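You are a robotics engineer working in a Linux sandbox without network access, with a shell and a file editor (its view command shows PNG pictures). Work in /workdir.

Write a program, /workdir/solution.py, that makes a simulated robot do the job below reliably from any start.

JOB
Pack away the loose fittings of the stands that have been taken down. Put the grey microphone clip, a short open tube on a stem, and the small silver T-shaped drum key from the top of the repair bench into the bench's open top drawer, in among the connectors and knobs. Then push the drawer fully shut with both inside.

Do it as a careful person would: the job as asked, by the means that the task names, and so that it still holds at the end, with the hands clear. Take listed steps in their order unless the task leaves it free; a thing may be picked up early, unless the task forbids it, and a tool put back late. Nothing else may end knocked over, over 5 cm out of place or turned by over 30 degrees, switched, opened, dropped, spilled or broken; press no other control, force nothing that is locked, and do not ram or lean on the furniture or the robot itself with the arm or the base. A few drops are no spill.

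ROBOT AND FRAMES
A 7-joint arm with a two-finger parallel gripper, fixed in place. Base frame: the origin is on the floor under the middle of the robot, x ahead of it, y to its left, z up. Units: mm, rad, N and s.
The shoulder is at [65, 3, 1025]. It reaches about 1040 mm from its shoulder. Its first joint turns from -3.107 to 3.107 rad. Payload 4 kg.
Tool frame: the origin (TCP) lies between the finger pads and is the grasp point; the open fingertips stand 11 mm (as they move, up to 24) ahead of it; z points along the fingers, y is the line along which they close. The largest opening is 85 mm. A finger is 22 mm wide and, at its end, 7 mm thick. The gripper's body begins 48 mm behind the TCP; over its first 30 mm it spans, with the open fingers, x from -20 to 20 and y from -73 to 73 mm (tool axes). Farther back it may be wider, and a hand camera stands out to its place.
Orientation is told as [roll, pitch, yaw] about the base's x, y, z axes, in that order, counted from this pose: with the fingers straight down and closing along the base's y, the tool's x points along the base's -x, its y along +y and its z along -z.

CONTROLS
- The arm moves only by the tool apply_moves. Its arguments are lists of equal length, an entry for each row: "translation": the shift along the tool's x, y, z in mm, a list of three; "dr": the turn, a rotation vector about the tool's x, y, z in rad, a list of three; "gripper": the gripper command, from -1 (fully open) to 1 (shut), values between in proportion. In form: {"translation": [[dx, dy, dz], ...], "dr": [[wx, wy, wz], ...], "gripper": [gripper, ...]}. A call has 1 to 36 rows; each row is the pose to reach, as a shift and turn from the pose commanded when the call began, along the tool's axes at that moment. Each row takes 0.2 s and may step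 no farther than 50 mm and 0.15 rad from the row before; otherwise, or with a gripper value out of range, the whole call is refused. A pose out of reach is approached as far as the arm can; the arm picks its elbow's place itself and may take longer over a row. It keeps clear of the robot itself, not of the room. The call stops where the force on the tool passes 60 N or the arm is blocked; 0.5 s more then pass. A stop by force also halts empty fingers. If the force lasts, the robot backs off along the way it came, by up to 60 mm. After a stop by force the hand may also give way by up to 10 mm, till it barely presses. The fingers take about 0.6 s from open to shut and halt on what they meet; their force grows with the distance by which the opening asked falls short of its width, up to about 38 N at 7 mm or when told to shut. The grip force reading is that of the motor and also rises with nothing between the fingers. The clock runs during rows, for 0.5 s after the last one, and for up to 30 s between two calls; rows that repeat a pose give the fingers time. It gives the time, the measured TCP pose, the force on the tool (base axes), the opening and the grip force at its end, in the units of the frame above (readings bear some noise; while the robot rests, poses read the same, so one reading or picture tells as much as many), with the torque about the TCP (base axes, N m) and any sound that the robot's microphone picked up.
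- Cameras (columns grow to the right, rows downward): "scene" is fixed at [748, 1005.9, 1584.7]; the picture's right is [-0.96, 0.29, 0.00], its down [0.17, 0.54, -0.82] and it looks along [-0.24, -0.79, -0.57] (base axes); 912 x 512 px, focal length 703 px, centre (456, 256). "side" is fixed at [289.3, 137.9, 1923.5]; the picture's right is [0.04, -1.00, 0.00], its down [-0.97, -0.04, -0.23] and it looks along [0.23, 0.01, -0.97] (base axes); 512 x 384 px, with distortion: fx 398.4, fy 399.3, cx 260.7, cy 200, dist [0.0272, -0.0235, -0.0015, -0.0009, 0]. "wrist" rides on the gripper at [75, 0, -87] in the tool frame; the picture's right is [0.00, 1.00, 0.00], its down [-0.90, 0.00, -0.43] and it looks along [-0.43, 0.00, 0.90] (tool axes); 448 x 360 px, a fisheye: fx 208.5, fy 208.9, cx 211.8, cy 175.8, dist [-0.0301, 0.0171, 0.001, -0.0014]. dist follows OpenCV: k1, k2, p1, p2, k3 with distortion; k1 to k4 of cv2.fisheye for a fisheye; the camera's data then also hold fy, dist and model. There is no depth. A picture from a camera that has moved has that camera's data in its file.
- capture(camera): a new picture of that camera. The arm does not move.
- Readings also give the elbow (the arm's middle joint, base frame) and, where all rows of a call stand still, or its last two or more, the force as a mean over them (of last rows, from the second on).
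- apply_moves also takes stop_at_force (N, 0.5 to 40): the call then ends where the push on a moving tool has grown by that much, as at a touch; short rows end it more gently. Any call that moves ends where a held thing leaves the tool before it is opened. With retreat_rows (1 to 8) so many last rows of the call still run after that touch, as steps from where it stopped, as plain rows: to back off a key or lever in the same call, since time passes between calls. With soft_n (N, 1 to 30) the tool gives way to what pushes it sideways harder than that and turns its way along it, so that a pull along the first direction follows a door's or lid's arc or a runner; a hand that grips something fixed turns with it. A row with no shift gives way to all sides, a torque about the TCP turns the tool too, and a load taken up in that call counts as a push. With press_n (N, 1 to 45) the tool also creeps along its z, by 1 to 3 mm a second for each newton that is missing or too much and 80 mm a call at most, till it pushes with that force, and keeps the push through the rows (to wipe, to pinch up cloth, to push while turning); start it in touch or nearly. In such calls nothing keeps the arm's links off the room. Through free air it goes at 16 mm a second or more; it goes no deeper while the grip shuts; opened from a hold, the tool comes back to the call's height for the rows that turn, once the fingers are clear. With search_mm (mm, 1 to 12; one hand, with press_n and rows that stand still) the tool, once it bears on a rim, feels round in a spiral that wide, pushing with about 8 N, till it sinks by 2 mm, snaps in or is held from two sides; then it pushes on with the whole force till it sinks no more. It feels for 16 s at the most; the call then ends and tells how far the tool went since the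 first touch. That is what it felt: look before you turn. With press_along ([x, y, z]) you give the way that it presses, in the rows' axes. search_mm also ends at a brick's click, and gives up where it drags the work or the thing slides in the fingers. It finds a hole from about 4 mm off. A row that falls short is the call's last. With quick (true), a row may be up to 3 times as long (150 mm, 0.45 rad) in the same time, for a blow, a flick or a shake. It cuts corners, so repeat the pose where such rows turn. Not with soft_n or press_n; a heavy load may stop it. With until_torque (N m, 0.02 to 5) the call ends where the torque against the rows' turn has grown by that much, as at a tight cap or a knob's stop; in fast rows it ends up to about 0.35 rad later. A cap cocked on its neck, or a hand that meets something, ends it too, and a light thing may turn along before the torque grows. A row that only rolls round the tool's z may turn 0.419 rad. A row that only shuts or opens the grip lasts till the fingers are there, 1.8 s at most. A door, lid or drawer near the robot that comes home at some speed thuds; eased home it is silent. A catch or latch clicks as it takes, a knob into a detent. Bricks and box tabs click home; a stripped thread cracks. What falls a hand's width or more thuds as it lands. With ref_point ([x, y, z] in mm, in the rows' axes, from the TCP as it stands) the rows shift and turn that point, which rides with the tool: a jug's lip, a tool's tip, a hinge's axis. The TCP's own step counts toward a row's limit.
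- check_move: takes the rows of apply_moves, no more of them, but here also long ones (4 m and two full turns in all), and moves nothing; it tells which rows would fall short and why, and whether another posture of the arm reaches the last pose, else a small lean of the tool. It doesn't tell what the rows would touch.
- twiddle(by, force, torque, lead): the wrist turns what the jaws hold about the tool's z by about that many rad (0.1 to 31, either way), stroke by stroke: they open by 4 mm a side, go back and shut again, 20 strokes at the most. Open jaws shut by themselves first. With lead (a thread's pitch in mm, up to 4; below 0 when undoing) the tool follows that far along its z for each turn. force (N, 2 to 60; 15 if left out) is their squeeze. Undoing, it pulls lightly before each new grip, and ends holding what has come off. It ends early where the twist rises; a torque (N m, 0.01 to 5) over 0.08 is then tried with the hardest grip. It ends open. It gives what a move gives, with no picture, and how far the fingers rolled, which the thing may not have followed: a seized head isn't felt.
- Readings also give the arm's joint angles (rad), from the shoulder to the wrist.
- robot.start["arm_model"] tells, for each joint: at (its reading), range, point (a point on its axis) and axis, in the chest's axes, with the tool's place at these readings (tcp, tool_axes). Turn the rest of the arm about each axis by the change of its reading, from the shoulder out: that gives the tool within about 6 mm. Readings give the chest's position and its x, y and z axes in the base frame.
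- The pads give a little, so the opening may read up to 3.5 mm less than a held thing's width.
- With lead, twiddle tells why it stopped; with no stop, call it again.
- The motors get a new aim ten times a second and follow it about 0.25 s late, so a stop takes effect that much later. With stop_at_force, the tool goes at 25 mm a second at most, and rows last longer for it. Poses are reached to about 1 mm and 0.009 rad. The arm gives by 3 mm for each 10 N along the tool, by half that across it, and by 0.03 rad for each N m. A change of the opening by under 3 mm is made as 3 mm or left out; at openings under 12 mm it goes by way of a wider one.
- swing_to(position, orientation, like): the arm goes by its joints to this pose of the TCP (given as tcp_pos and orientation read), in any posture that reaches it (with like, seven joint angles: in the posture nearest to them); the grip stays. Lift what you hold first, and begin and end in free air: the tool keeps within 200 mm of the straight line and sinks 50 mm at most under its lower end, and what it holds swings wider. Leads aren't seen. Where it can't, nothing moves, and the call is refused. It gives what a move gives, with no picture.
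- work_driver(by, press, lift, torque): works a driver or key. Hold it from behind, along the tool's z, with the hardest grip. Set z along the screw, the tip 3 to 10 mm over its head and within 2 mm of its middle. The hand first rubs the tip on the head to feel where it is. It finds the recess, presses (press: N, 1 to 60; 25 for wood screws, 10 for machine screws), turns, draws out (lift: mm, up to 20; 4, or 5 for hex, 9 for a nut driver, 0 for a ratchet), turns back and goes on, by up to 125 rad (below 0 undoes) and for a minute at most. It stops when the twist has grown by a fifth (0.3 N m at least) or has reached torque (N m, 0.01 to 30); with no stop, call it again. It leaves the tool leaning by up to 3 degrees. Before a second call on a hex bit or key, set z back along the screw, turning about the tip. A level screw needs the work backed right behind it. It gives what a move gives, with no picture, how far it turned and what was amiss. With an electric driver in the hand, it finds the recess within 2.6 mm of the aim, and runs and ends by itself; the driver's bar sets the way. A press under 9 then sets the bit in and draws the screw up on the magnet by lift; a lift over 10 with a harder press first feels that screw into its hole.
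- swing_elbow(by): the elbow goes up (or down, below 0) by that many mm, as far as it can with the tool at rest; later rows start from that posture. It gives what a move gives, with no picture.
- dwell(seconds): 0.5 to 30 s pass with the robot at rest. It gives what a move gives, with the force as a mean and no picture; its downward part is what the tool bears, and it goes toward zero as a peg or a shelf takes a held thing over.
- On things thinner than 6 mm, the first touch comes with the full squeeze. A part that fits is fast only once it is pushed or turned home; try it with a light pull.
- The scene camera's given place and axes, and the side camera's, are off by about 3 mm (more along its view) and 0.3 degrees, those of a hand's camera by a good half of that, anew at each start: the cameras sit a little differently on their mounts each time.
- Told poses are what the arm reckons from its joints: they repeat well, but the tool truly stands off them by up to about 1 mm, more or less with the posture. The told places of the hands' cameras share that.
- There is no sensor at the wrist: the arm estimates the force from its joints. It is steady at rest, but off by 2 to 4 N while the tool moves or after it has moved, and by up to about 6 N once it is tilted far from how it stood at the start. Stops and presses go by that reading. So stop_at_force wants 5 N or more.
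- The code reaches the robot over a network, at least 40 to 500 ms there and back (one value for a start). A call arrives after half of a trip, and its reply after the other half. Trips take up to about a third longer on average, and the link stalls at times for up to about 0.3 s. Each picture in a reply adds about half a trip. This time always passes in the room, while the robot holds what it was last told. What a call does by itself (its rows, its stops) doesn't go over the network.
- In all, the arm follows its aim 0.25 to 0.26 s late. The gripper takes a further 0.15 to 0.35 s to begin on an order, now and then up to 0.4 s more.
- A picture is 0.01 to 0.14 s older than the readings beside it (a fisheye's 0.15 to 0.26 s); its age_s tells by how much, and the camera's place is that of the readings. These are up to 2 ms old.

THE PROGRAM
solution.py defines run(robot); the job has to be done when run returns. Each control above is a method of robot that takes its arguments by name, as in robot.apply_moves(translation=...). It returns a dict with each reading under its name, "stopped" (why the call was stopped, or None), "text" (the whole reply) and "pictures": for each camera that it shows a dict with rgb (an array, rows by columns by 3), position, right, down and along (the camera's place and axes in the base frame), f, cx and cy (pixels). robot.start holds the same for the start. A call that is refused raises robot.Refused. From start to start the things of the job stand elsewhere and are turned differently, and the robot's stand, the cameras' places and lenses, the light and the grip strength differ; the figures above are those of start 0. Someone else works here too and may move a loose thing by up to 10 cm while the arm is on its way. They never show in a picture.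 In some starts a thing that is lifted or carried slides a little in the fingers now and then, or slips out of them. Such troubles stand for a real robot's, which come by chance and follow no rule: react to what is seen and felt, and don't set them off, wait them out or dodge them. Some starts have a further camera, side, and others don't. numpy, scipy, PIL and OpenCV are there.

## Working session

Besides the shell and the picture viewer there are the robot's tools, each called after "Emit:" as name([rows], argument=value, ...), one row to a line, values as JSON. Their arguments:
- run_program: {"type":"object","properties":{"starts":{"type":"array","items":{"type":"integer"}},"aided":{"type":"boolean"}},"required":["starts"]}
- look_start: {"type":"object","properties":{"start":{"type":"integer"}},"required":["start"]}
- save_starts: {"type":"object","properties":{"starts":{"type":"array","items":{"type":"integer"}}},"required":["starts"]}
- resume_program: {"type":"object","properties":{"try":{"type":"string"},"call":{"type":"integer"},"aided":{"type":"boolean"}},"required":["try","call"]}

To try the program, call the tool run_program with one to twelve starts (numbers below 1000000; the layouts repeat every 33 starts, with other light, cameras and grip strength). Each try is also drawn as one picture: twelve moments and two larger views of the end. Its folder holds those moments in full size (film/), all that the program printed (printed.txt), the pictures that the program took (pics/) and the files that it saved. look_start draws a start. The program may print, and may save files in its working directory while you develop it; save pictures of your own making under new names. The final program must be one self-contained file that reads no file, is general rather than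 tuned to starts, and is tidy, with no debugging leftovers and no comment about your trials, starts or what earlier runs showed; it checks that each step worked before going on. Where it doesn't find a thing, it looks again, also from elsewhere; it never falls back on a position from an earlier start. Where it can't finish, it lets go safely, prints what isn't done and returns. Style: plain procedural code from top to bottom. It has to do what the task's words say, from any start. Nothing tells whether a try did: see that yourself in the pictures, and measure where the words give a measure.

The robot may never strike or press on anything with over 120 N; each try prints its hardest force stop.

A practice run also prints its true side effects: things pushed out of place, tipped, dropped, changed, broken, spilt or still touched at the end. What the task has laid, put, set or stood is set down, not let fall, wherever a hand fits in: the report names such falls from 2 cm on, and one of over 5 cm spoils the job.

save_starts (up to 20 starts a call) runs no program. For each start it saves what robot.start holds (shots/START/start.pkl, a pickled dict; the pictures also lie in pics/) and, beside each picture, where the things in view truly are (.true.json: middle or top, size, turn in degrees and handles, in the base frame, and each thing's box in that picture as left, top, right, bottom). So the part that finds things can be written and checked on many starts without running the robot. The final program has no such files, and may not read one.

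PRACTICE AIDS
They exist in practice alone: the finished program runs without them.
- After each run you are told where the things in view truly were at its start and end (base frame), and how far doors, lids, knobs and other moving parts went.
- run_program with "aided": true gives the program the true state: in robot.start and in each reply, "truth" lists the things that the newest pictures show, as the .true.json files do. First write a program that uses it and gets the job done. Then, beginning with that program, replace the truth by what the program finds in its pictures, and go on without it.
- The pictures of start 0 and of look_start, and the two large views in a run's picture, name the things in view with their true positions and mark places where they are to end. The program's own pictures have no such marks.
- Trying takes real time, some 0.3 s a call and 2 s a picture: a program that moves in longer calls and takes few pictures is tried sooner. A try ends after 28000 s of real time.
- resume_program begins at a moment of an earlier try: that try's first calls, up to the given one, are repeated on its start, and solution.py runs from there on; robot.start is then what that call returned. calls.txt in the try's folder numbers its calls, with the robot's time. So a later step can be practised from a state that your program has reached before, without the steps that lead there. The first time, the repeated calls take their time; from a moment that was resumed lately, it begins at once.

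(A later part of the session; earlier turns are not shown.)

```bash
cd /workdir && cat runs/016_start3320/out.txt; echo ------; cat runs/016_start3322/out.txt
```

```text
 fit_bench -> {origin [570. 280.  0.], yaw 0.00, face -240, score 98.22} (10.1s)
    #1 t20 [ -0.8 -69.8 1089.7] [ 0 28] F [0.1, 0.4, 0.3] w 85.1 
    pic 0 [('clip', '[178. -37. 931.]', -176, 0), (' key', '[ 58. 79. 905.]', 46, 0)]
 fit_bench -> {origin [570. 280.  0.], yaw 0.00, face -240, score 109.32} (6.6s)
find_bench -> view (17.0s)
    #4 t32 [-123.1 -26.3 923.4] [90  5] F [-0.8, 0.8, 0.4] w 85.1 
    pic 1 [('clip', '[178. -37. 931.]', -176, 0), (' key', '[ 58. 79. 905.]', 46, 0)]
    #7 t37 [-218.1  -9.7 898.3] [ 0 30] F [-0.1, 0.2, -0.1] w 85.1 
    pic 2 [('clip', '[178. -37. 931.]', -176, 0), (' key', '[ 58. 79. 905.]', 46, 0)]
    #10 t42 [-122.7 -10.6 923.5] [-90   0] F [-0.2, 0.5, -0.3] w 85.1 
    pic 3 [('clip', '[178. -37. 931.]', -176, 0), (' key', '[ 58. 79. 905.]', 46, 0)]
 drawer_views -> {0 view, 1 view, 2 view} (0.1s)
 mount_error -> [ 0.001 -0.003 0.003 1.597 -1.131 -1.974] (0.1s)
 fit_bench -> {origin [568. 276.  0.], yaw 0.00, face -238, score 76.28} (8.6s)
study_drawer -> True (9.1s)
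  search drum key -> {rest key lying, at [ 58.5 82. 900. ], yaw 0.79, score 0.46} (1.3s)
 room_to_keep microphone clip -> [{distance arr, top 862.00, margin 15}] (1.9s)
    #13 t55 [-121.7  -6.6 1011. ] [-90   0] F [-0.5, -0.6, -0.8] w 85.1 
    #14 t59 [ -0.4 -69.9 1089.4] [ 0 28] F [-0.1, 0.3, -0.8] w 85.1 
    pic 4 [('clip', '[180. -33. 931.]', -176, 0), (' key', '[ 60. 83. 905.]', 46, 0)]
  search microphone clip -> {rest clip standing, at [178. -33. 900.], yaw 0.03, score 0.61} (4.5s)
 find_on_bench microphone clip -> [{rest clip standing, at [178. -33. 900.], yaw 0.03, score 0.61}, view] (4.5s)
    #17 t67 [ 152.9 -34.3 1022.3] [ 2 18] F [-0.1, 0.1, 0.8] w 85.1 
    pic 5 [('clip', '[180. -33. 931.]', -176, 0), (' key', '[ 60. 83. 905.]', 46, 0)]
  search microphone clip -> {rest clip standing, at [178.5 -33. 900. ], yaw 0.05, score 0.60} (0.3s)
 take_aim microphone clip -> {width 40, opening 64, depth 18.50, score 11.18, goal {rest clip standing, at [-102. -107. 724.], yaw 4.71}, room 6.40, thing {rest clip standing, at [178.5 -33. 900. ], yaw 0.05, score 0.60}} (0.9s)
    #20 t70 [167.5 -34. 980.3] [ 3 18] F [-0.5, 0.3, -0.4] w 64.0 
    #21 t72 [174.6 -32.7 955.8] [ 4 18] F [-0.6, 0.9, 0.2] w 64.0 
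    #22 t74 [176.9 -33.1 952.2] [ 3 18] F [-0.3, 1.1, 0.1] w 64.0 
    #23 t75 [176.8 -33.1 952.2] [ 3 18] F [-0.3, 1.0, 0.2] w 40.0 
    pic 6 [('clip', '[180. -33. 931.]', -176, 0), (' key', '[ 60. 83. 905.]', 46, 0)]
    #26 t78 [176.8 -32.7 994.9] [ 3 18] F [0.3, 0.0, -0.1] w 40.0 
    pic 7 [('clip', '[180. -32. 972.]', -177, 1), (' key', '[ 60. 83. 905.]', 46, 0)]
  slide -> 0 (0.0s)
 pick_up -> True (0.1s)
    #29 t82 [ 12.2 -75.5 994. ] [-52  18] F [-0.1, 0.2, 0.5] w 0.0 stopped in row 9: the held thing left the tool; the commanded pose is now the measured one stopped in row 9: the held thing left the tool; the commanded pose is now the measured one
 put_in_drawer -> False (0.0s)
    #30 t83 [ 12.1 -75.8 994. ] [-52  18] F [-0.2, 0.3, 0.6] w 8.0 
    #31 t85 [ 12.1 -75.5 1034. ] [-52  18] F [0.6, 1.2, 0.3] w 8.0 
 let_go -> None (0.0s)
    #32 t88 [ -0.5 -70.5 1089.8] [ 0 28] F [-0.4, -0.1, -0.6] w 85.1 
    pic 8 [('clip', '[ 40. -82. 931.]', 123, 0), (' key', '[ 60. 83. 905.]', 46, 0)]
  search microphone clip -> {rest clip standing, at [ 38. -81.5 900. ], yaw 2.16, score 0.60} (7.2s)
 find_on_bench microphone clip -> [{rest clip standing, at [ 38. -81.5 900. ], yaw 2.16, score 0.60}, view] (7.2s)
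    #35 t99 [ 37.7 -81.4 1025.4] [34  0] F [-0.6, 0.1, 1.5] w 85.1 
    pic 9 [('clip', '[ 40. -82. 931.]', 123, 0), (' key', '[ 60. 83. 905.]', 46, 0)]
  search microphone clip -> {rest clip standing, at [ 38. -81.5 900. ], yaw 2.16, score 0.56} (0.2s)
 take_aim microphone clip -> {width 32, opening 56, depth 18.50, score 13.61, goal {rest clip standing, at [-146. -107. 724.], yaw 1.57}, room 7.21, thing {rest clip standing, at [ 38. -81.5 900. ], yaw 2.16, score 0.56}} (0.9s)
    #38 t102 [ 38.6 -81.2 980.2] [34  0] F [-0.1, 1.0, 0.6] w 56.3 
    #39 t104 [ 38.1 -81.1 954.4] [34  0] F [-0.1, -0.3, -0.5] w 56.3 
    #40 t106 [ 37.8 -81.5 951.2] [34  0] F [-0.5, -0.2, -0.6] w 56.3 
    #41 t107 [ 37.3 -81.9 951.1] [34  0] F [0.5, 0.2, -0.5] w 32.3 
    pic 10 [('clip', '[ 39. -81. 931.]', 125, 0), (' key', '[ 60. 83. 905.]', 46, 0)]
    #44 t110 [ 38.5 -81.8 992.4] [34  0] F [0.0, 0.7, -1.4] w 32.3 
    pic 11 [('clip', '[ 39. -80. 972.]', 125, 1), (' key', '[ 60. 83. 905.]', 46, 0)]
  slide -> 0 (0.0s)
 pick_up -> True (0.1s)
    #47 t114 [-146.5 -106.2 810. ] [0 0] F [-0.6, 0.3, -0.6] w 32.3 
    #48 t116 [-145.5 -107.4 789. ] [0 0] F [0.7, 0.9, -0.5] w 32.3 
    #49 t119 [-145. -107.3 775.3] [0 0] F [-0.4, 0.0, 0.5] w 32.3 stopped in row 12: the force on the tool changed by as much as was asked; the commanded pose now lies on the row's line, as far along as the tool got stopped in row 12: the force on the tool changed by as much as was asked; the commanded pose now lies on the row's line, as far along as the tool got
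  lower -> None (0.0s)
 put_in_drawer -> True (0.0s)
    #50 t121 [-145. -107.3 775.3] [0 0] F [-0.3, 0.2, 0.3] w 40.0 
    #51 t123 [-145.6 -107.1 815.8] [0 0] F [-1.5, -0.4, -1.1] w 40.0 
    #52 t126 [-146.2 -107.5 1010.2] [0 0] F [-0.1, 1.2, -0.6] w 40.0 
 let_go -> None (0.0s)
    #53 t130 [-122.7 -26.5 922.4] [90  5] F [-0.2, 0.9, -0.4] w 84.8 
    pic 12 [('clip', '[-144. -107. 755.]', 91, 0), (' key', '[ 60. 83. 905.]', 46, 0)]
    #56 t136 [-218.7  -9.5 899.1] [ 0 30] F [0.3, 0.6, -0.4] w 84.8 
    pic 13 [('clip', '[-144. -107. 755.]', 91, 0), (' key', '[ 60. 83. 905.]', 46, 0)]
    #59 t141 [-122.4 -10.5 923.8] [-90   0] F [0.2, 0.3, -1.0] w 84.8 
    pic 14 [('clip', '[-144. -107. 755.]', 91, 0), (' key', '[ 60. 83. 905.]', 46, 0)]
  drawer_views -> {0 view, 1 view, 2 view} (0.1s)
  search microphone clip -> {rest clip standing, at [-144.5 -106.5 724. ], yaw 1.54, score 0.81} (3.4s)
  search microphone clip -> {rest clip standing, at [-145.5 -106.  724. ], yaw 1.55, score 0.75} (3.3s)
  search microphone clip -> {rest clip standing, at [-145. -106. 724.], yaw 1.57, score 1.36} (3.3s)
 seen_in_drawer microphone clip -> True (10.1s)
pack microphone clip -> True (25.8s)
 room_to_keep drum key -> [] (0.0s)
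    #62 t154 [-123.  -10.5 1010.3] [-90   0] F [-0.2, 0.3, -0.9] w 84.8 
    #63 t159 [ -0.3 -70. 1090.2] [ 0 28] F [0.1, 0.7, -0.5] w 84.8 
    #64 t160 [ -1.7 -70. 1089.2] [ 0 28] F [0.5, 0.8, 0.3] w 84.8 
    pic 15 [('clip', '[-144. -107. 755.]', 91, 0), (' key', '[ 60. 83. 905.]', 46, 0)]
  search drum key -> {rest key lying, at [ 58. 82. 900.], yaw 0.79, score 0.52} (1.0s)
 find_on_bench drum key -> [{rest key lying, at [ 58. 82. 900.], yaw 0.79, score 0.52}, view] (1.1s)
    #67 t165 [ 59.7 82.6 998.9] [45 10] F [0.0, -0.1, -0.3] w 84.8 
    pic 16 [('clip', '[-144. -107. 755.]', 91, 0), (' key', '[ 60. 83. 905.]', 46, 0)]
  search drum key -> {rest key lying, at [ 58. 82. 900.], yaw 0.79, score 0.32} (0.1s)
 take_aim drum key -> {width 42, opening 66, depth 4.50, score 11.92, goal {rest key lying, at [-102. -43. 724.], yaw 1.57}, room 5.00, thing {rest key lying, at [ 58. 82. 900.], yaw 0.79, score 0.32}} (0.8s)
    #70 t168 [ 64.5 89. 953.2] [45 10] F [0.0, 0.5, -0.1] w 65.9 
    #71 t170 [ 67.3 91.4 928.7] [45 10] F [-0.7, 0.4, 0.2] w 65.9 
    #72 t171 [ 69.  92.5 924.8] [45 10] F [-0.4, 0.4, 0.4] w 65.9 
    #73 t174 [ 69.  92.5 925. ] [45 10] F [-0.3, 0.3, 0.5] w 41.9 
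    pic 17 [('clip', '[-144. -107. 755.]', 91, 0), (' key', '[ 60. 83. 905.]', 46, 1)]
    #76 t176 [ 68.1 92.8 966.3] [45 10] F [0.0, 0.4, -1.0] w 41.9 
    pic 18 [('clip', '[-144. -107. 755.]', 91, 0), (' key', '[ 59. 83. 946.]', 46, 0)]
  slide -> 0 (0.0s)
 pick_up -> True (0.1s)
    #79 t181 [-102.9 -28.6 783.5] [90 10] F [-1.5, 0.7, -1.4] w 41.9 
    #80 t183 [-101.6 -27.6 763.5] [90 10] F [0.0, 0.9, -0.1] w 41.9 
    #81 t187 [-101.1 -28.  748.9] [90 10] F [-0.1, 0.1, 0.7] w 41.9 stopped in row 14: the force on the tool changed by as much as was asked; the commanded pose now lies on the row's line, as far along as the tool got stopped in row 14: the force on the tool changed by as much as was asked; the commanded pose now lies on the row's line, as far along as the tool got
  lower -> None (0.0s)
 put_in_drawer -> True (0.0s)
    #82 t188 [-101.1 -28.  748.9] [90 10] F [-0.2, 0.2, 0.0] w 48.6 
    #83 t190 [-101.2 -28.2 789.1] [90 10] F [0.4, 0.6, -0.3] w 48.6 
    #84 t193 [-102.1 -28.9 1010.7] [90 10] F [-1.0, 0.3, -1.1] w 48.6 
 let_go -> None (0.0s)
    #85 t195 [-123.2 -26.5 922.1] [90  5] F [0.5, 0.4, -0.2] w 84.8 
    pic 19 [('clip', '[-144. -107. 755.]', 91, 0), (' key', '[-100. -41. 729.]', 91, 7)]
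    #88 t200 [-217.6 -10.2 898.6] [ 0 30] F [0.6, 0.6, 0.0] w 84.8 
    pic 20 [('clip', '[-144. -107. 755.]', 91, 0), (' key', '[-100. -41. 729.]', 91, 7)]
    #91 t204 [-123.  -10.4 922.6] [-90   0] F [-0.2, 0.6, -0.6] w 84.8 
    pic 21 [('clip', '[-144. -107. 755.]', 91, 0), (' key', '[-100. -41. 729.]', 91, 7)]
  drawer_views -> {0 view, 1 view, 2 view} (0.1s)
  search drum key -> {rest key lying, at [-101.  -44.5 724. ], yaw 1.62, score 0.74} (0.8s)
  search drum key -> {rest key lying, at [-102.5 -44.  724. ], yaw 1.61, score 0.67} (0.8s)
  search drum key -> {rest key lying, at [-101.5 -40.5 724. ], yaw 1.59, score 0.73} (0.9s)
 seen_in_drawer drum key -> True (2.7s)
pack drum key -> True (4.7s)
    #94 t210 [-123.3 -10.5 1009.3] [-90   0] F [0.4, 1.1, 0.2] w 0.0 
    #95 t216 [-317.7  0.1 877.1] [ 0 25] F [0.6, 0.9, 0.5] w 0.0 
    #96 t219 [-318.2  -0.3 798.9] [ 0 25] F [-0.5, -0.1, 0.6] w 0.0 
    #97 t227 [-144.4  0.6 797.7] [ 0 25] F [-2.7, -0.7, -0.9] w 0.0 
    #98 t232 [-54.  0.6 797.7] [ 0 25] F [-3.2, 0.4, 0.7] w 0.0 
    #99 t235 [-36.8  0.3 797.1] [ 0 25] F [-12.0, -0.3, 0.3] w 0.0  heard: click
    #100 t236 [-64.2 -0.1 798.8] [ 0 25] F [0.4, 0.5, 0.5] w 0.0 
    pic 22 [('clip', '[ 106. -107. 755.]', 91, 0), (' key', '[150. -41. 729.]', 91, 7)]
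 handle_place -> -22.50 (0.0s)
shut_drawer -> True (0.1s)
    #103 t240 [ -65.  -0.8 1010.9] [ 0 25] F [-0.1, -0.2, -1.1] w 0.0 
bench error [-2. -4. 0.] 0.0 -238
------
 fit_bench -> {origin [618. 328.  0.], yaw 0.00, face -240, score 87.49} (12.0s)
    #1 t23 [ -0.6 -70.3 1089.4] [ 0 28] F [-1.8, -0.9, 1.3] w 85.1 
    pic 0 [('clip', '[180. -27. 931.]', -177, 0), (' key', '[ 42. 23. 905.]', 109, 0)]
 fit_bench -> {origin [618. 328.  0.], yaw 0.00, face -234, score 111.74} (7.2s)
find_bench -> view (19.7s)
    #4 t36 [-120.3 -25.2 922.9] [90  5] F [-1.7, 1.2, 1.1] w 85.1 
    pic 1 [('clip', '[180. -27. 931.]', -177, 0), (' key', '[ 42. 23. 905.]', 109, 0)]
    #7 t40 [-215.1 -10.5 898.2] [ 0 30] F [-2.6, 1.1, 1.5] w 85.1 
    pic 2 [('clip', '[180. -27. 931.]', -177, 0), (' key', '[ 42. 23. 905.]', 109, 0)]
    #10 t45 [-120.2  -9.6 923.8] [-90   0] F [-0.7, 0.6, 1.3] w 85.1 
    pic 3 [('clip', '[180. -27. 931.]', -177, 0), (' key', '[ 42. 23. 905.]', 109, 0)]
 drawer_views -> {0 view, 1 view, 2 view} (0.1s)
 mount_error -> [ 0.003 -0.002 -0.001 1.751 0.074 -3.262] (0.1s)
 fit_bench -> {origin [620. 328.  0.], yaw 0.00, face -238, score 80.54} (10.2s)
study_drawer -> True (10.7s)
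  search drum key -> {rest key lying, at [ 41.5 23. 900. ], yaw 1.90, score 0.57} (1.2s)
 room_to_keep microphone clip -> [{distance arr, top 862.00, margin 15}] (1.7s)
    #13 t60 [-121.9  -9.5 1010.3] [-90   0] F [0.8, -0.8, 1.1] w 85.1 
    #14 t65 [ -1.  -70.2 1090.1] [ 0 28] F [-2.2, -0.2, 0.9] w 85.1 
    #15 t66 [ -1.3 -70.1 1089.9] [ 0 28] F [-1.5, -0.9, 1.0] w 85.1 
    pic 4 [('clip', '[178. -27. 931.]', -177, 0), (' key', '[ 40. 23. 905.]', 109, 0)]
  search microphone clip -> {rest clip standing, at [179. -26. 900.], yaw 0.02, score 0.61} (4.5s)
 find_on_bench microphone clip -> [{rest clip standing, at [179. -26. 900.], yaw 0.02, score 0.61}, view] (4.6s)
    #18 t74 [ 136.7 -25.5 1015.9] [ 1 31] F [-1.7, 1.3, -0.1] w 85.1 
    pic 5 [('clip', '[178. -27. 931.]', -177, 0), (' key', '[ 40. 23. 905.]', 109, 0)]
  search microphone clip -> {rest clip standing, at [178.5 -26.5 900. ], yaw 0.03, score 0.71} (0.2s)
 take_aim microphone clip -> {width 40, opening 64, depth 18.50, score 10.41, goal {rest clip standing, at [-48. -25. 724.], yaw 0.00}, room 7.75, thing {rest clip standing, at [178.5 -26.5 900. ], yaw 0.03, score 0.71}} (0.8s)
    #21 t77 [159.5 -27.2 977.1] [ 2 31] F [-1.6, -0.6, 0.0] w 64.0 
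    #22 t79 [172.4 -26.6 956.5] [ 2 31] F [-1.7, -0.6, 0.5] w 64.4 
    #23 t81 [174.4 -26.7 951.9] [ 2 31] F [-2.5, -0.8, 1.3] w 64.0 
    #24 t83 [174.6 -26.3 952.1] [ 2 31] F [-2.4, -1.3, 1.5] w 40.3 
    pic 6 [('clip', '[178. -27. 931.]', -177, 0), (' key', '[ 40. 23. 905.]', 109, 0)]
    #27 t86 [173.9 -26.9 994. ] [ 2 31] F [-1.1, 1.1, 0.7] w 29.7 stopped in row 4: the held thing left the tool; the commanded pose is now the measured one stopped in row 4: the held thing left the tool; the commanded pose is now the measured one
 pick_up -> False (0.0s)
    #28 t93 [173.9 -26.9 949.4] [ 1 31] F [-1.8, 0.3, 2.4] w 0.0 stopped in row 36: the force on the tool changed by as much as was asked; the commanded pose now lies on the row's line, as far along as the tool got stopped in row 36: the force on the tool changed by as much as was asked; the commanded pose now lies on the row's line, as far along as the tool got
    #29 t98 [173.1 -27. 926.3] [ 2 31] F [-2.1, -0.4, 2.9] w 0.0 stopped in row 21: the force on the tool changed by as much as was asked; the commanded pose now lies on the row's line, as far along as the tool got stopped in row 21: the force on the tool changed by as much as was asked; the commanded pose now lies on the row's line, as far along as the tool got
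    #30 t100 [173.1 -26.9 926.3] [ 2 31] F [-2.0, 0.1, 2.5] w 0.0 stopped in row 6: the force on the tool changed by as much as was asked; the commanded pose now lies on the row's line, as far along as the tool got stopped in row 6: the force on the tool changed by as much as was asked; the commanded pose now lies on the row's line, as far along as the tool got
  lower -> None (0.1s)
 put_back -> None (0.1s)
    #31 t102 [174.1 -26.4 926.7] [ 2 31] F [-1.7, 0.3, 2.6] w 7.9 
    #32 t103 [174. -26.4 966.4] [ 1 31] F [-1.7, -0.2, 1.0] w 7.9 
    #33 t104 [ 173.7 -26.9 1009.6] [ 1 31] F [-1.3, 0.3, -0.1] w 7.9 
 let_go -> None (0.0s)
    #34 t107 [  0.2 -69.7 1090.7] [ 0 28] F [-2.6, -0.5, 1.8] w 85.1 
    pic 7 [('clip', '[159. -54. 915.]', 172, 83), (' key', '[ 40. 23. 905.]', 109, 0)]
  search microphone clip -> {rest clip on its side, at [146.5 -50.5 900. ], yaw -0.14, score 0.62} (4.7s)
 find_on_bench microphone clip -> [{rest clip on its side, at [146.5 -50.5 900. ], yaw -0.14, score 0.62}, view] (4.7s)
    #37 t116 [124.7 -47.8 999. ] [-8 18] F [-0.5, 0.5, 2.3] w 85.1 
    pic 8 [('clip', '[159. -54. 915.]', 172, 83), (' key', '[ 40. 23. 905.]', 109, 0)]
  search microphone clip -> None (0.2s)
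  search microphone clip -> None (1.0s)
 take_aim microphone clip -> {width 40, opening 64, depth 13, score 6.65, goal {rest clip on its side, at [-102. -27. 724.], yaw 4.71}, room 1.00, thing {rest clip on its side, at [145.5 -51.5 900. ], yaw -0.12, score 0.44}} (2.3s)
    #40 t120 [137.5 -50.4 956.3] [-7 18] F [-1.3, 0.0, 2.2] w 64.0 
    #41 t122 [145.5 -51.6 931.5] [-7 18] F [-1.1, -0.3, 1.6] w 64.0 
    #42 t123 [146.3 -51.2 928.1] [-7 18] F [-1.5, -0.6, 0.8] w 64.0 
    #43 t125 [146.9 -51.1 931.1] [-7 19] F [-1.4, -0.2, 3.5] w 40.3 
    pic 9 [('clip', '[160. -53. 915.]', 170, 83), (' key', '[ 40. 23. 905.]', 109, 0)]
    #46 t128 [145.8 -51.8 967.2] [-7 18] F [-0.8, 0.6, 1.8] w 39.9 
    pic 10 [('clip', '[159. -54. 951.]', 168, 82), (' key', '[ 40. 23. 905.]', 109, 0)]
  slide -> 0 (0.1s)
 pick_up -> True (0.2s)
    #49 t133 [-101.6 -28.4 787.4] [-90  18] F [0.6, -0.4, 1.3] w 39.9 
    #50 t135 [-101.4 -27.9 766.2] [-90  18] F [0.9, 0.8, 1.1] w 39.9 
    #51 t138 [-101.6 -28.2 755. ] [-90  18] F [1.4, -0.9, 3.0] w 39.9 stopped in row 12: the force on the tool changed by as much as was asked; the commanded pose now lies on the row's line, as far along as the tool got stopped in row 12: the force on the tool changed by as much as was asked; the commanded pose now lies on the row's line, as far along as the tool got
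    #52 t140 [-101.5 -28.1 754.8] [-90  18] F [0.9, -0.8, 2.2] w 39.9 stopped in row 6: the force on the tool changed by as much as was asked; the commanded pose now lies on the row's line, as far along as the tool got stopped in row 6: the force on the tool changed by as much as was asked; the commanded pose now lies on the row's line, as far along as the tool got
  lower -> None (0.0s)
 put_in_drawer -> True (0.0s)
    #53 t142 [-101.8 -28.7 754.8] [-90  18] F [1.9, -1.2, 1.3] w 47.5 
    #54 t144 [-102.2 -28.9 794.3] [-90  18] F [0.7, -0.6, 1.0] w 47.5 
    #55 t146 [-102.  -30. 1010.3] [-90  18] F [0.1, 0.4, 0.8] w 47.5 
 let_go -> None (0.0s)
    #56 t151 [-115.7 -26.7 1010.8] [60  7] F [-1.1, 0.5, 0.2] w 85.1 
    #57 t154 [-120.9 -27.4 922.4] [90  5] F [-0.5, -1.1, 1.2] w 85.1 
    pic 11 [('clip', '[-102. -43. 739.]', 89, 83), (' key', '[ 40. 23. 905.]', 109, 0)]
    #60 t158 [-214.7  -9.6 898.8] [ 0 30] F [-3.0, 0.0, 0.5] w 85.1 
    pic 12 [('clip', '[-102. -43. 739.]', 89, 83), (' key', '[ 40. 23. 905.]', 109, 0)]
    #63 t163 [-119.2 -10.1 923.9] [-90   0] F [-0.4, 0.9, 2.5] w 85.1 
    pic 13 [('clip', '[-102. -43. 739.]', 89, 83), (' key', '[ 40. 23. 905.]', 109, 0)]
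  drawer_views -> {0 view, 1 view, 2 view} (0.1s)
  search microphone clip -> {rest clip on its side, at [-101. -30. 724.], yaw 4.71, score 0.84} (3.5s)
  search microphone clip -> {rest clip on its side, at [-100. -28. 724.], yaw 4.71, score 0.78} (3.3s)
  search microphone clip -> {rest clip on its side, at [-101.  -27.5 724. ], yaw 4.69, score 0.73} (3.4s)
 seen_in_drawer microphone clip -> True (10.3s)
pack microphone clip -> True (24.8s)
 room_to_keep drum key -> [] (0.0s)
    #66 t176 [-120.2 -10.4 1010.6] [-90   0] F [-0.5, -1.3, 0.5] w 85.1 
    #67 t181 [ -1.  -70. 1090.2] [ 0 28] F [-1.6, -0.8, -0.1] w 85.1 
    #68 t182 [ -1.1 -69.6 1089.9] [ 0 28] F [-1.4, -0.9, 0.2] w 85.1 
    pic 14 [('clip', '[-102. -43. 739.]', 89, 83), (' key', '[ 40. 23. 905.]', 109, 0)]
  search drum key -> {rest key lying, at [ 41.  22.5 900. ], yaw 1.90, score 0.59} (1.0s)
 find_on_bench drum key -> [{rest key lying, at [ 41.  22.5 900. ], yaw 1.90, score 0.59}, view] (1.0s)
    #71 t186 [ 25.4 16.2 996.9] [19 10] F [-0.7, -0.7, 0.7] w 85.1 
    pic 15 [('clip', '[-102. -43. 739.]', 89, 83), (' key', '[ 40. 23. 905.]', 109, 0)]
  search drum key -> {rest key lying, at [ 41.5 23. 900. ], yaw 1.90, score 0.43} (0.1s)
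 take_aim drum key -> {width 46, opening 70, depth 4.50, score 1.52, goal {rest key lying, at [-128. -109. 724.], yaw 2.88}, room -2.00, thing {rest key lying, at [ 41.5 23. 900. ], yaw 1.90, score 0.43}} (0.8s)
    #74 t189 [ 33.3 20.8 953.2] [19 10] F [0.0, -0.8, 1.5] w 70.3 
    #75 t191 [ 37.5 21.4 927.6] [19 10] F [-2.3, -1.1, 2.3] w 70.3 
    #76 t192 [ 38.5 21.8 924.1] [19 10] F [-1.4, -0.9, 2.8] w 70.3 
    #77 t194 [ 38.4 21.8 923.9] [19 10] F [-1.5, -0.8, 2.9] w 45.9 
    pic 16 [('clip', '[-102. -43. 739.]', 89, 83), (' key', '[ 40. 22. 905.]', 109, 1)]
    #80 t197 [ 38.8 22.5 965.2] [19 10] F [-0.9, -0.4, -0.6] w 45.9 
    pic 17 [('clip', '[-102. -43. 739.]', 89, 83), (' key', '[ 40. 22. 947.]', 109, 1)]
  slide -> 0 (0.0s)
 pick_up -> True (0.1s)
    #83 t202 [-129.5 -112.3 783. ] [75 10] F [-0.2, -0.2, 1.8] w 45.9 
    #84 t204 [-128.8 -112.2 762.6] [75 10] F [-1.3, -0.1, 1.6] w 45.9 
    #85 t208 [-128.2 -112.3 750.3] [75 10] F [-0.5, 0.4, 2.9] w 45.9 stopped in row 13: the force on the tool changed by as much as was asked; the commanded pose now lies on the row's line, as far along as the tool got stopped in row 13: the force on the tool changed by as much as was asked; the commanded pose now lies on the row's line, as far along as the tool got
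  lower -> None (0.0s)
 put_in_drawer -> True (0.0s)
    #86 t209 [-128.2 -112.3 750.4] [75 10] F [-0.2, 0.7, 2.1] w 52.8 
    #87 t211 [-128.5 -112.3 790.2] [75 10] F [-1.0, 0.9, 0.8] w 52.8 
    #88 t214 [-130.2 -111.9 1010.3] [75 10] F [-1.0, 0.7, 0.0] w 52.8 
 let_go -> None (0.0s)
    #89 t216 [-118.8 -27.  922.4] [90  5] F [0.0, -0.1, 2.0] w 84.8 
    pic 18 [('clip', '[-102. -43. 739.]', 89, 83), (' key', '[-128. -111. 729.]', 165, 7)]
    #92 t221 [-215.3  -9.1 899.2] [ 0 30] F [-0.2, 0.1, 0.0] w 84.8 
    pic 19 [('clip', '[-102. -43. 739.]', 89, 83), (' key', '[-128. -111. 729.]', 165, 7)]
    #95 t226 [-120.1 -10.4 923.1] [-90   0] F [-0.5, -0.9, 1.0] w 84.8 
    pic 20 [('clip', '[-102. -43. 739.]', 89, 83), (' key', '[-128. -111. 729.]', 165, 7)]
  drawer_views -> {0 view, 1 view, 2 view} (0.1s)
  search drum key -> {rest key lying, at [-126. -110.5 724. ], yaw 2.83, score 0.54} (0.8s)
  search drum key -> {rest key lying, at [-125.5 -111.5 724. ], yaw 2.88, score 0.69} (0.8s)
  search drum key -> {rest key lying, at [-126. -111. 724.], yaw 2.86, score 0.74} (0.8s)
 seen_in_drawer drum key -> True (2.6s)
pack drum key -> True (4.5s)
    #98 t231 [-120.2 -10.7 1010.2] [-90   0] F [-0.6, -2.1, 1.0] w 0.0 
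    #99 t236 [-319.1  0.3 875.7] [ 0 35] F [-1.4, -0.5, 1.5] w 0.0 
    #100 t240 [-318.3  -0.4 795.1] [ 0 35] F [-1.4, -0.1, 0.8] w 0.0 
    #101 t248 [-144.2  -0.2 794.4] [ 0 35] F [-3.5, -1.2, -2.6] w 0.0 
    #102 t252 [-53.2  0.6 795.4] [ 0 35] F [-4.2, -1.0, -3.6] w 0.0 
    #103 t255 [-37.9  1.5 793.1] [ 0 35] F [-14.9, -1.4, 1.8] w 0.0  heard: click
    #104 t256 [-65.1  0.3 796.8] [ 0 35] F [-1.1, 0.1, 1.3] w 0.0 
    pic 21 [('clip', '[148. -43. 739.]', 89, 83), (' key', '[ 122. -111. 729.]', 165, 7)]
 handle_place -> -21.00 (0.0s)
shut_drawer -> True (0.1s)
    #107 t260 [ -64.8  0.1 1010.4] [ 0 35] F [-2.4, -1.1, 0.9] w 0.0 
bench error [ 0. -2. 0.] 0.0 -238
```

```bash
cd /workdir && cat src/00_head.py src/10_arm.py
```

```text
"""Put the microphone clip and the drum key into the open bench drawer and push it shut.

The work is planned in the bench's frame: the origin is on the floor under the bench's front edge,
at the drawer's middle; u points into the bench, v to its left, z up. Lengths are in mm.
A hand pose is [u, v, z, heading, lean]: heading is the direction of the hand's camera side, lean
is how far the fingers point that way from straight down. The fingers always close level.
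"""
from functools import cache
from operator import itemgetter

import cv2
import numpy as np
from scipy import fft, ndimage
from scipy.optimize import least_squares
from scipy.spatial.transform import Rotation

# The furniture's measures. The drawer's, along u, count from the face of its front panel.
BENCH_Z, UNDERSIDE_Z, BENCH_END_V = 900.0, 862.0, -260.0
PANEL_Z, PANEL_U, PANEL_V = 852.0, 18.0, 232.0
WALL_Z, FLOOR_Z, INNER_U, INNER_V, OUTER_V = 836.0, 724.0, 26.0, 210.0, 218.0
HANDLE_Z, HANDLE_U, HANDLE_RADIUS = 797.0, -34.0, 3.5
SHUT_FACE_U = 12.0
CONTENTS_HEIGHT = 20.0
BENCH_AREA = (-10, 330, -270, 220)

# The appliances behind and beside the working part of the bench: (u0, u1, v0, v1, top).
APPLIANCES = [(312, 500, -500, 500, 990), (230, 500, -500, -315, 1160)]

# Short pieces of the furniture's edges, and the drawer's gaudy contents: (kind of mark, u, v, z).
BENCH_MARKS = ([("u", 0, v, z) for v in range(-220, 400, 75) for z in (BENCH_Z, UNDERSIDE_Z)]
               + [("v", u, BENCH_END_V, BENCH_Z) for u in range(40, 300, 75)])
DRAWER_MARKS = ([("u", u, v, z) for v in range(-175, 176, 70)
                 for u, z in ((0, PANEL_Z), (PANEL_U, PANEL_Z), (INNER_U, WALL_Z), (INNER_U + 2, FLOOR_Z))]
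                + [("v", u, side * v, z) for u in (65, 135) for side in (1, -1)
                   for v, z in ((INNER_V, WALL_Z), (OUTER_V, WALL_Z), (INNER_V, FLOOR_Z))]
                + [("green", PANEL_U / 2, v, PANEL_Z) for v in range(-175, 176, 70)]
                + [("bar", HANDLE_U, v, HANDLE_Z) for v in (-20, 20)]
                + [("specks", u, v, FLOOR_Z + 12) for u in (90, 160) for v in range(-140, 141, 70)])
# The score of these marks from which on the bench counts as found.
BENCH_ENOUGH = 30.0

# How much it counts that a thing has bare surroundings, is smooth inside, and is grey.
MATT, SHINY = (0.0, 0.3, 0.4), (0.5, 0.0, 0.1)
# The warmth and greenness of grey, less those of the bench's wood.
GREY = np.float32([-0.28, -0.05])

# Each way in which a thing can rest: the level and half size of its pattern, the turn in degrees
# after which it looks the same, its rods (end, end, radius) and its grips (x, y, z, closing
# direction, width, height of the fingertips, cost).
RESTS = {
    "clip standing": {
        "level": 45.5, "span": 56, "period": 180, "look": MATT,
        "rods": [((0, -20, 45.5), (0, 20, 45.5), 16), ((0, 0, 0), (0, 0, 31), 9)],
        "grips": [(0, 0, 45.5, 0, 32, 27, 0), (0, 0, 45.5, np.pi / 2, 40, 27, 1)]},
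    "clip on its side": {
        "level": 16, "span": 60, "period": 360, "look": MATT,
        "rods": [((0, -20, 16), (0, 20, 16), 16), ((14.3, 0, 13.7), (44.9, 0, 8.9), 9)],
        "grips": [(5, 0, 16, np.pi / 2, 40, 3, 0), (33, 0, 11, np.pi / 2, 18, 2, 1)]},
    "clip on its end": {
        "level": 20, "span": 60, "period": 360, "look": MATT,
        "rods": [((0, 0, 0), (0, 0, 40), 16), ((14.5, 0, 20), (45.5, 0, 20), 9)],
        "grips": [(0, 0, 28, np.pi / 2, 32, 18, 0)]},
    "key lying": {
        "level": 5, "span": 42, "period": 360, "look": SHINY,
        "rods": [((18, -21, 5), (18, 21, 5), 5), ((-23, 0, 5), (13, 0, 5), 5)],
        "grips": [(-3, 0, 5, np.pi / 2, 10, 0.5, 3), (18, 0, 5, np.pi / 2, 42, 0.5, 0),
                  (0, 0, 5, 0, 46, 0.5, 1)]},
}
THINGS = {"microphone clip": {"rests": ["clip standing", "clip on its side", "clip on its end"], "enough": 0.4},
          "drum key": {"rests": ["key lying"], "enough": 0.24}}

FULL_OPENING = 85.0
CARRY_HEIGHT = 42.0
STAND_OFF = 75.0
VIEW_DISTANCE = 190.0
TRAVEL_Z = 1010.0
MAP_HALF = 500


# ---------------------------------------------------------------- geometry

def wrap(angle):
    return (angle + np.pi) % (2 * np.pi) - np.pi


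def turn(angle):
    c, s = np.cos(angle), np.sin(angle)
    return np.array([[c, -s, 0], [s, c, 0], [0, 0, 1]])


def hand_axes(heading, lean):
    """The tool's x, y and z as columns."""
    c, s = np.cos(lean), np.sin(lean)
    return turn(heading) @ np.array([[c, 0, s], [0, -1, 0], [s, 0, -c]])


def to_base(bench, pose):
    position = bench["origin"] + turn(bench["yaw"]) @ pose[:3]
    return position, hand_axes(pose[3] + bench["yaw"], pose[4])


def shifted(pose, u=0.0, v=0.0, z=0.0, back=0.0):
    """The pose, shifted along the bench's axes and back along the fingers."""
    shift = np.array([u, v, z]) - back * hand_axes(pose[3], pose[4])[:, 2]
    return pose + np.r_[shift, 0, 0]


def placed(thing, points):
    """Points of a thing's own frame in the bench's frame."""
    return np.asarray(points, float) @ turn(thing["yaw"]).T + thing["at"]


def rod_axes(a, b):
    along = (b - a) / np.linalg.norm(b - a)
    side = np.cross(along, [0, 0, 1] if abs(along[2]) < 0.9 else [1, 0, 0])
    side /= np.linalg.norm(side)
    return along, side, np.cross(along, side)


@cache
def surface_points(rest):
    points = []
    angles = np.arange(16)[:, None] * np.pi / 8
    for a, b, radius in RESTS[rest]["rods"]:
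        a, b = np.array(a, float), np.array(b, float)
        _, side, up = rod_axes(a, b)
        ring = radius * (np.cos(angles) * side + np.sin(angles) * up)
        points += [middle + ring for middle in np.linspace(a, b, 9)]
    return np.vstack(points)


def tip_reach(opening):
    """How far the fingertips stand ahead of the TCP; the fingers swing on links."""
    return np.sqrt(57.5 ** 2 - (opening / 2 - 5.5) ** 2) - 33.0


def hand_points(opening):
    """Points that outline the fingers, the gripper, its cameras and the wrist, in tool axes."""
    tip, half = tip_reach(opening), opening / 2
    boxes = [(60, 98, -14, 14, -116, -82, 10), (-56, -38, -17, 17, -130, -88, 10),
             (40, 78, -47, 47, -168, -143, 12)]
    for s in (1, -1):
        boxes += [(-11, 11, s * half, s * (half + 7), tip - 26, tip, 4),
                  (-11, 11, s * half, s * (half + 14), tip - 38, tip - 26, 7),
                  (-18, 18, s * half, s * (half + 28), tip - 62, tip - 38, 10),
                  (-20, 20, s * 10, s * (62 + 0.13 * opening), -85, tip - 62, 10)]
    points = []
    for box in boxes:
        sides = [np.linspace(lo, hi, 2 + int(abs(hi - lo) / box[6])) for lo, hi in zip(box[0:6:2], box[1:6:2])]
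        grid = np.stack(np.meshgrid(*sides), -1).reshape(-1, 3)
        faces = sum((grid[:, i] == sides[i][0]) * 1 + (grid[:, i] == sides[i][-1]) for i in range(3))
        points.append(grid[faces >= 2])
    angles = np.arange(16) * np.pi / 8
    for z in np.arange(-72, -320, -16):
        radius = 40 if z > -120 else 47
        points.append(np.c_[radius * np.cos(angles), radius * np.sin(angles), np.full(16, z)])
    return np.vstack(points)


# ---------------------------------------------------------------- the arm

def arm_measures(start):
    model = start["arm_model"]
    points = np.array(model["point"])
    return {"shoulder": np.r_[points[0][:2], points[1][2]] + start["chest position"],
            "upper": np.linalg.norm(points[3] - points[1]),
            "lower": np.linalg.norm(points[5] - points[3]),
            "hand": np.linalg.norm(model["tcp"] - points[5])}


def posture(job, pose):
    """Joint angles for the pose with the elbow up, or None where they come near a limit."""
    arm = job["arm"]
    position, axes = to_base(job["bench"], pose)
    wrist = position - arm["hand"] * axes[:, 2] - arm["shoulder"]
    cosine = (wrist @ wrist - arm["upper"] ** 2 - arm["lower"] ** 2) / (2 * arm["upper"] * arm["lower"])
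    if not np.cos(2.4) < cosine < np.cos(0.38):
        return None
    q1, q4 = np.arctan2(wrist[1], wrist[0]), np.arccos(cosine)
    q2 = (np.arctan2(np.hypot(*wrist[:2]), wrist[2])
          - np.arctan2(arm["lower"] * np.sin(q4), arm["upper"] + arm["lower"] * cosine))
    rest = (turn(q1) @ Rotation.from_euler("y", q2 + q4).as_matrix()).T @ axes @ turn(np.pi)
    q5, q6 = -np.arctan2(rest[1, 2], rest[0, 2]), np.arccos(np.clip(rest[2, 2], -1, 1))
    q7 = -np.arctan2(rest[2, 1], -rest[2, 0])
    wound = abs(pose[3] + job["bench"]["yaw"] - q1 - q7) > np.pi
    if wound or abs(q5) > 1.6 or not 0.25 < q6 < 1.95 or abs(q7) > 2.8:
        return None
    return [float(q) for q in (q1, q2, 0, q4, q5, q6, q7)]


def unwound(job, pose):
    """The same pose with the heading that the last joint reaches without passing its stop."""
    ahead = to_base(job["bench"], pose)[0] - job["arm"]["shoulder"]
    outward = np.arctan2(ahead[1], ahead[0]) - job["bench"]["yaw"]
    return np.r_[pose[:3], outward + wrap(pose[3] - outward), pose[4]]


def in_reach(job, *poses):
    """Whether the straight ways from pose to pose are in reach."""
    way = [p for a, b in zip(poses, poses[1:]) for p in np.linspace(a, b, 5)]
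    return all(posture(job, p) for p in way or poses)


def measured_axes(reading):
    return Rotation.from_euler("xyz", reading["orientation"]).as_matrix() @ np.diag([-1.0, 1, -1])


def hand_pose(job):
    bench, now = job["bench"], job["now"]
    position = turn(-bench["yaw"]) @ (now["tcp_pos"] - bench["origin"])
    axes = turn(-bench["yaw"]) @ measured_axes(now)
    heading = np.arctan2(axes[0, 1], -axes[1, 1])
    return unwound(job, np.r_[position, heading, np.arctan2(axes[2, 0], -axes[2, 2])])


def send(job, poses, **options):
    """Run through the poses, one to a row. False if the arm stopped or fell short."""
    for first in range(0, len(poses), 36):
        here, axes = np.array(job["now"]["tcp_pos"]), measured_axes(job["now"])
        rows = [to_base(job["bench"], pose) for pose in poses[first:first + 36]]
        job["now"] = job["robot"].apply_moves(
            translation=[(axes.T @ (position - here)).tolist() for position, _ in rows],
            dr=[Rotation.from_matrix(axes.T @ goal).as_rotvec().tolist() for _, goal in rows],
            gripper=[1 - 2 * job["opening"] / FULL_OPENING] * len(rows), **options)
        if job["now"]["stopped"] or np.linalg.norm(rows[-1][0] - job["now"]["tcp_pos"]) > 12:
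            return False
    return True


def move(job, *poses, step=28.0, **options):
    """Move straight from pose to pose by at most step mm a row, easing out of and into each."""
    rows, here = [], hand_pose(job)
    for goal in poses:
        length = max(np.linalg.norm((goal - here)[:3]) / step, np.linalg.norm((goal - here)[3:]) / 0.125)
        speeds = np.r_[0.4, np.ones(int(np.ceil(max(length - 0.8, 0)))), 0.4]
        rows += [here + share * (goal - here) for share in np.cumsum(speeds) / speeds.sum()]
        here = goal
    leg = 36 if abs(rows[-1][3] - rows[0][3]) < 2.8 else 22
    return all(send(job, rows[i:i + leg], **options) for i in range(0, len(rows), leg))


def set_opening(job, opening):
    job["opening"] = float(np.clip(opening, 0, FULL_OPENING))
    job["now"] = job["robot"].apply_moves(translation=[[0, 0, 0]] * 4, dr=[[0, 0, 0]] * 4,
                                          gripper=[1 - 2 * job["opening"] / FULL_OPENING] * 4)


def swing(job, pose):
    """Go to the pose by the joints, into the posture with the elbow up."""
    position, _ = to_base(job["bench"], pose)
    orientation = [0.0, float(pose[4]), float(wrap(pose[3] + job["bench"]["yaw"] - np.pi))]
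    try:
        job["now"] = job["robot"].swing_to(position=position.tolist(), orientation=orientation,
                                           like=posture(job, pose))
    except job["robot"].Refused:
        return move(job, pose)
    return not job["now"]["stopped"]


def rise(job):
    """Straight up to the height for travel, and back along the fingers where the reach ends."""
    here = hand_pose(job)
    if here[2] > TRAVEL_Z - 5:
        return True
    up = shifted(here, z=TRAVEL_Z - here[2])
    if not posture(job, up) and here[2] > BENCH_Z:
        up = shifted(here, back=(TRAVEL_Z - here[2]) / np.cos(here[4]))
    return move(job, up)


def travel(job, pose):
    """Take the empty hand to the pose, over all that stands on the bench."""
    if not rise(job):
        return False
    above = shifted(pose, back=max(TRAVEL_Z - pose[2], 0) / np.cos(pose[4]))
    if pose[2] < BENCH_Z + 50:
        above = shifted(pose, z=TRAVEL_Z - pose[2])
    if in_reach(job, hand_pose(job), above) and abs(job["now"]["joint angles"][2]) < 0.8:
        if move(job, above, pose, step=40):
            return True
        if job["now"]["stopped"] or not rise(job):
            return False
    return swing(job, above) and move(job, pose)
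```

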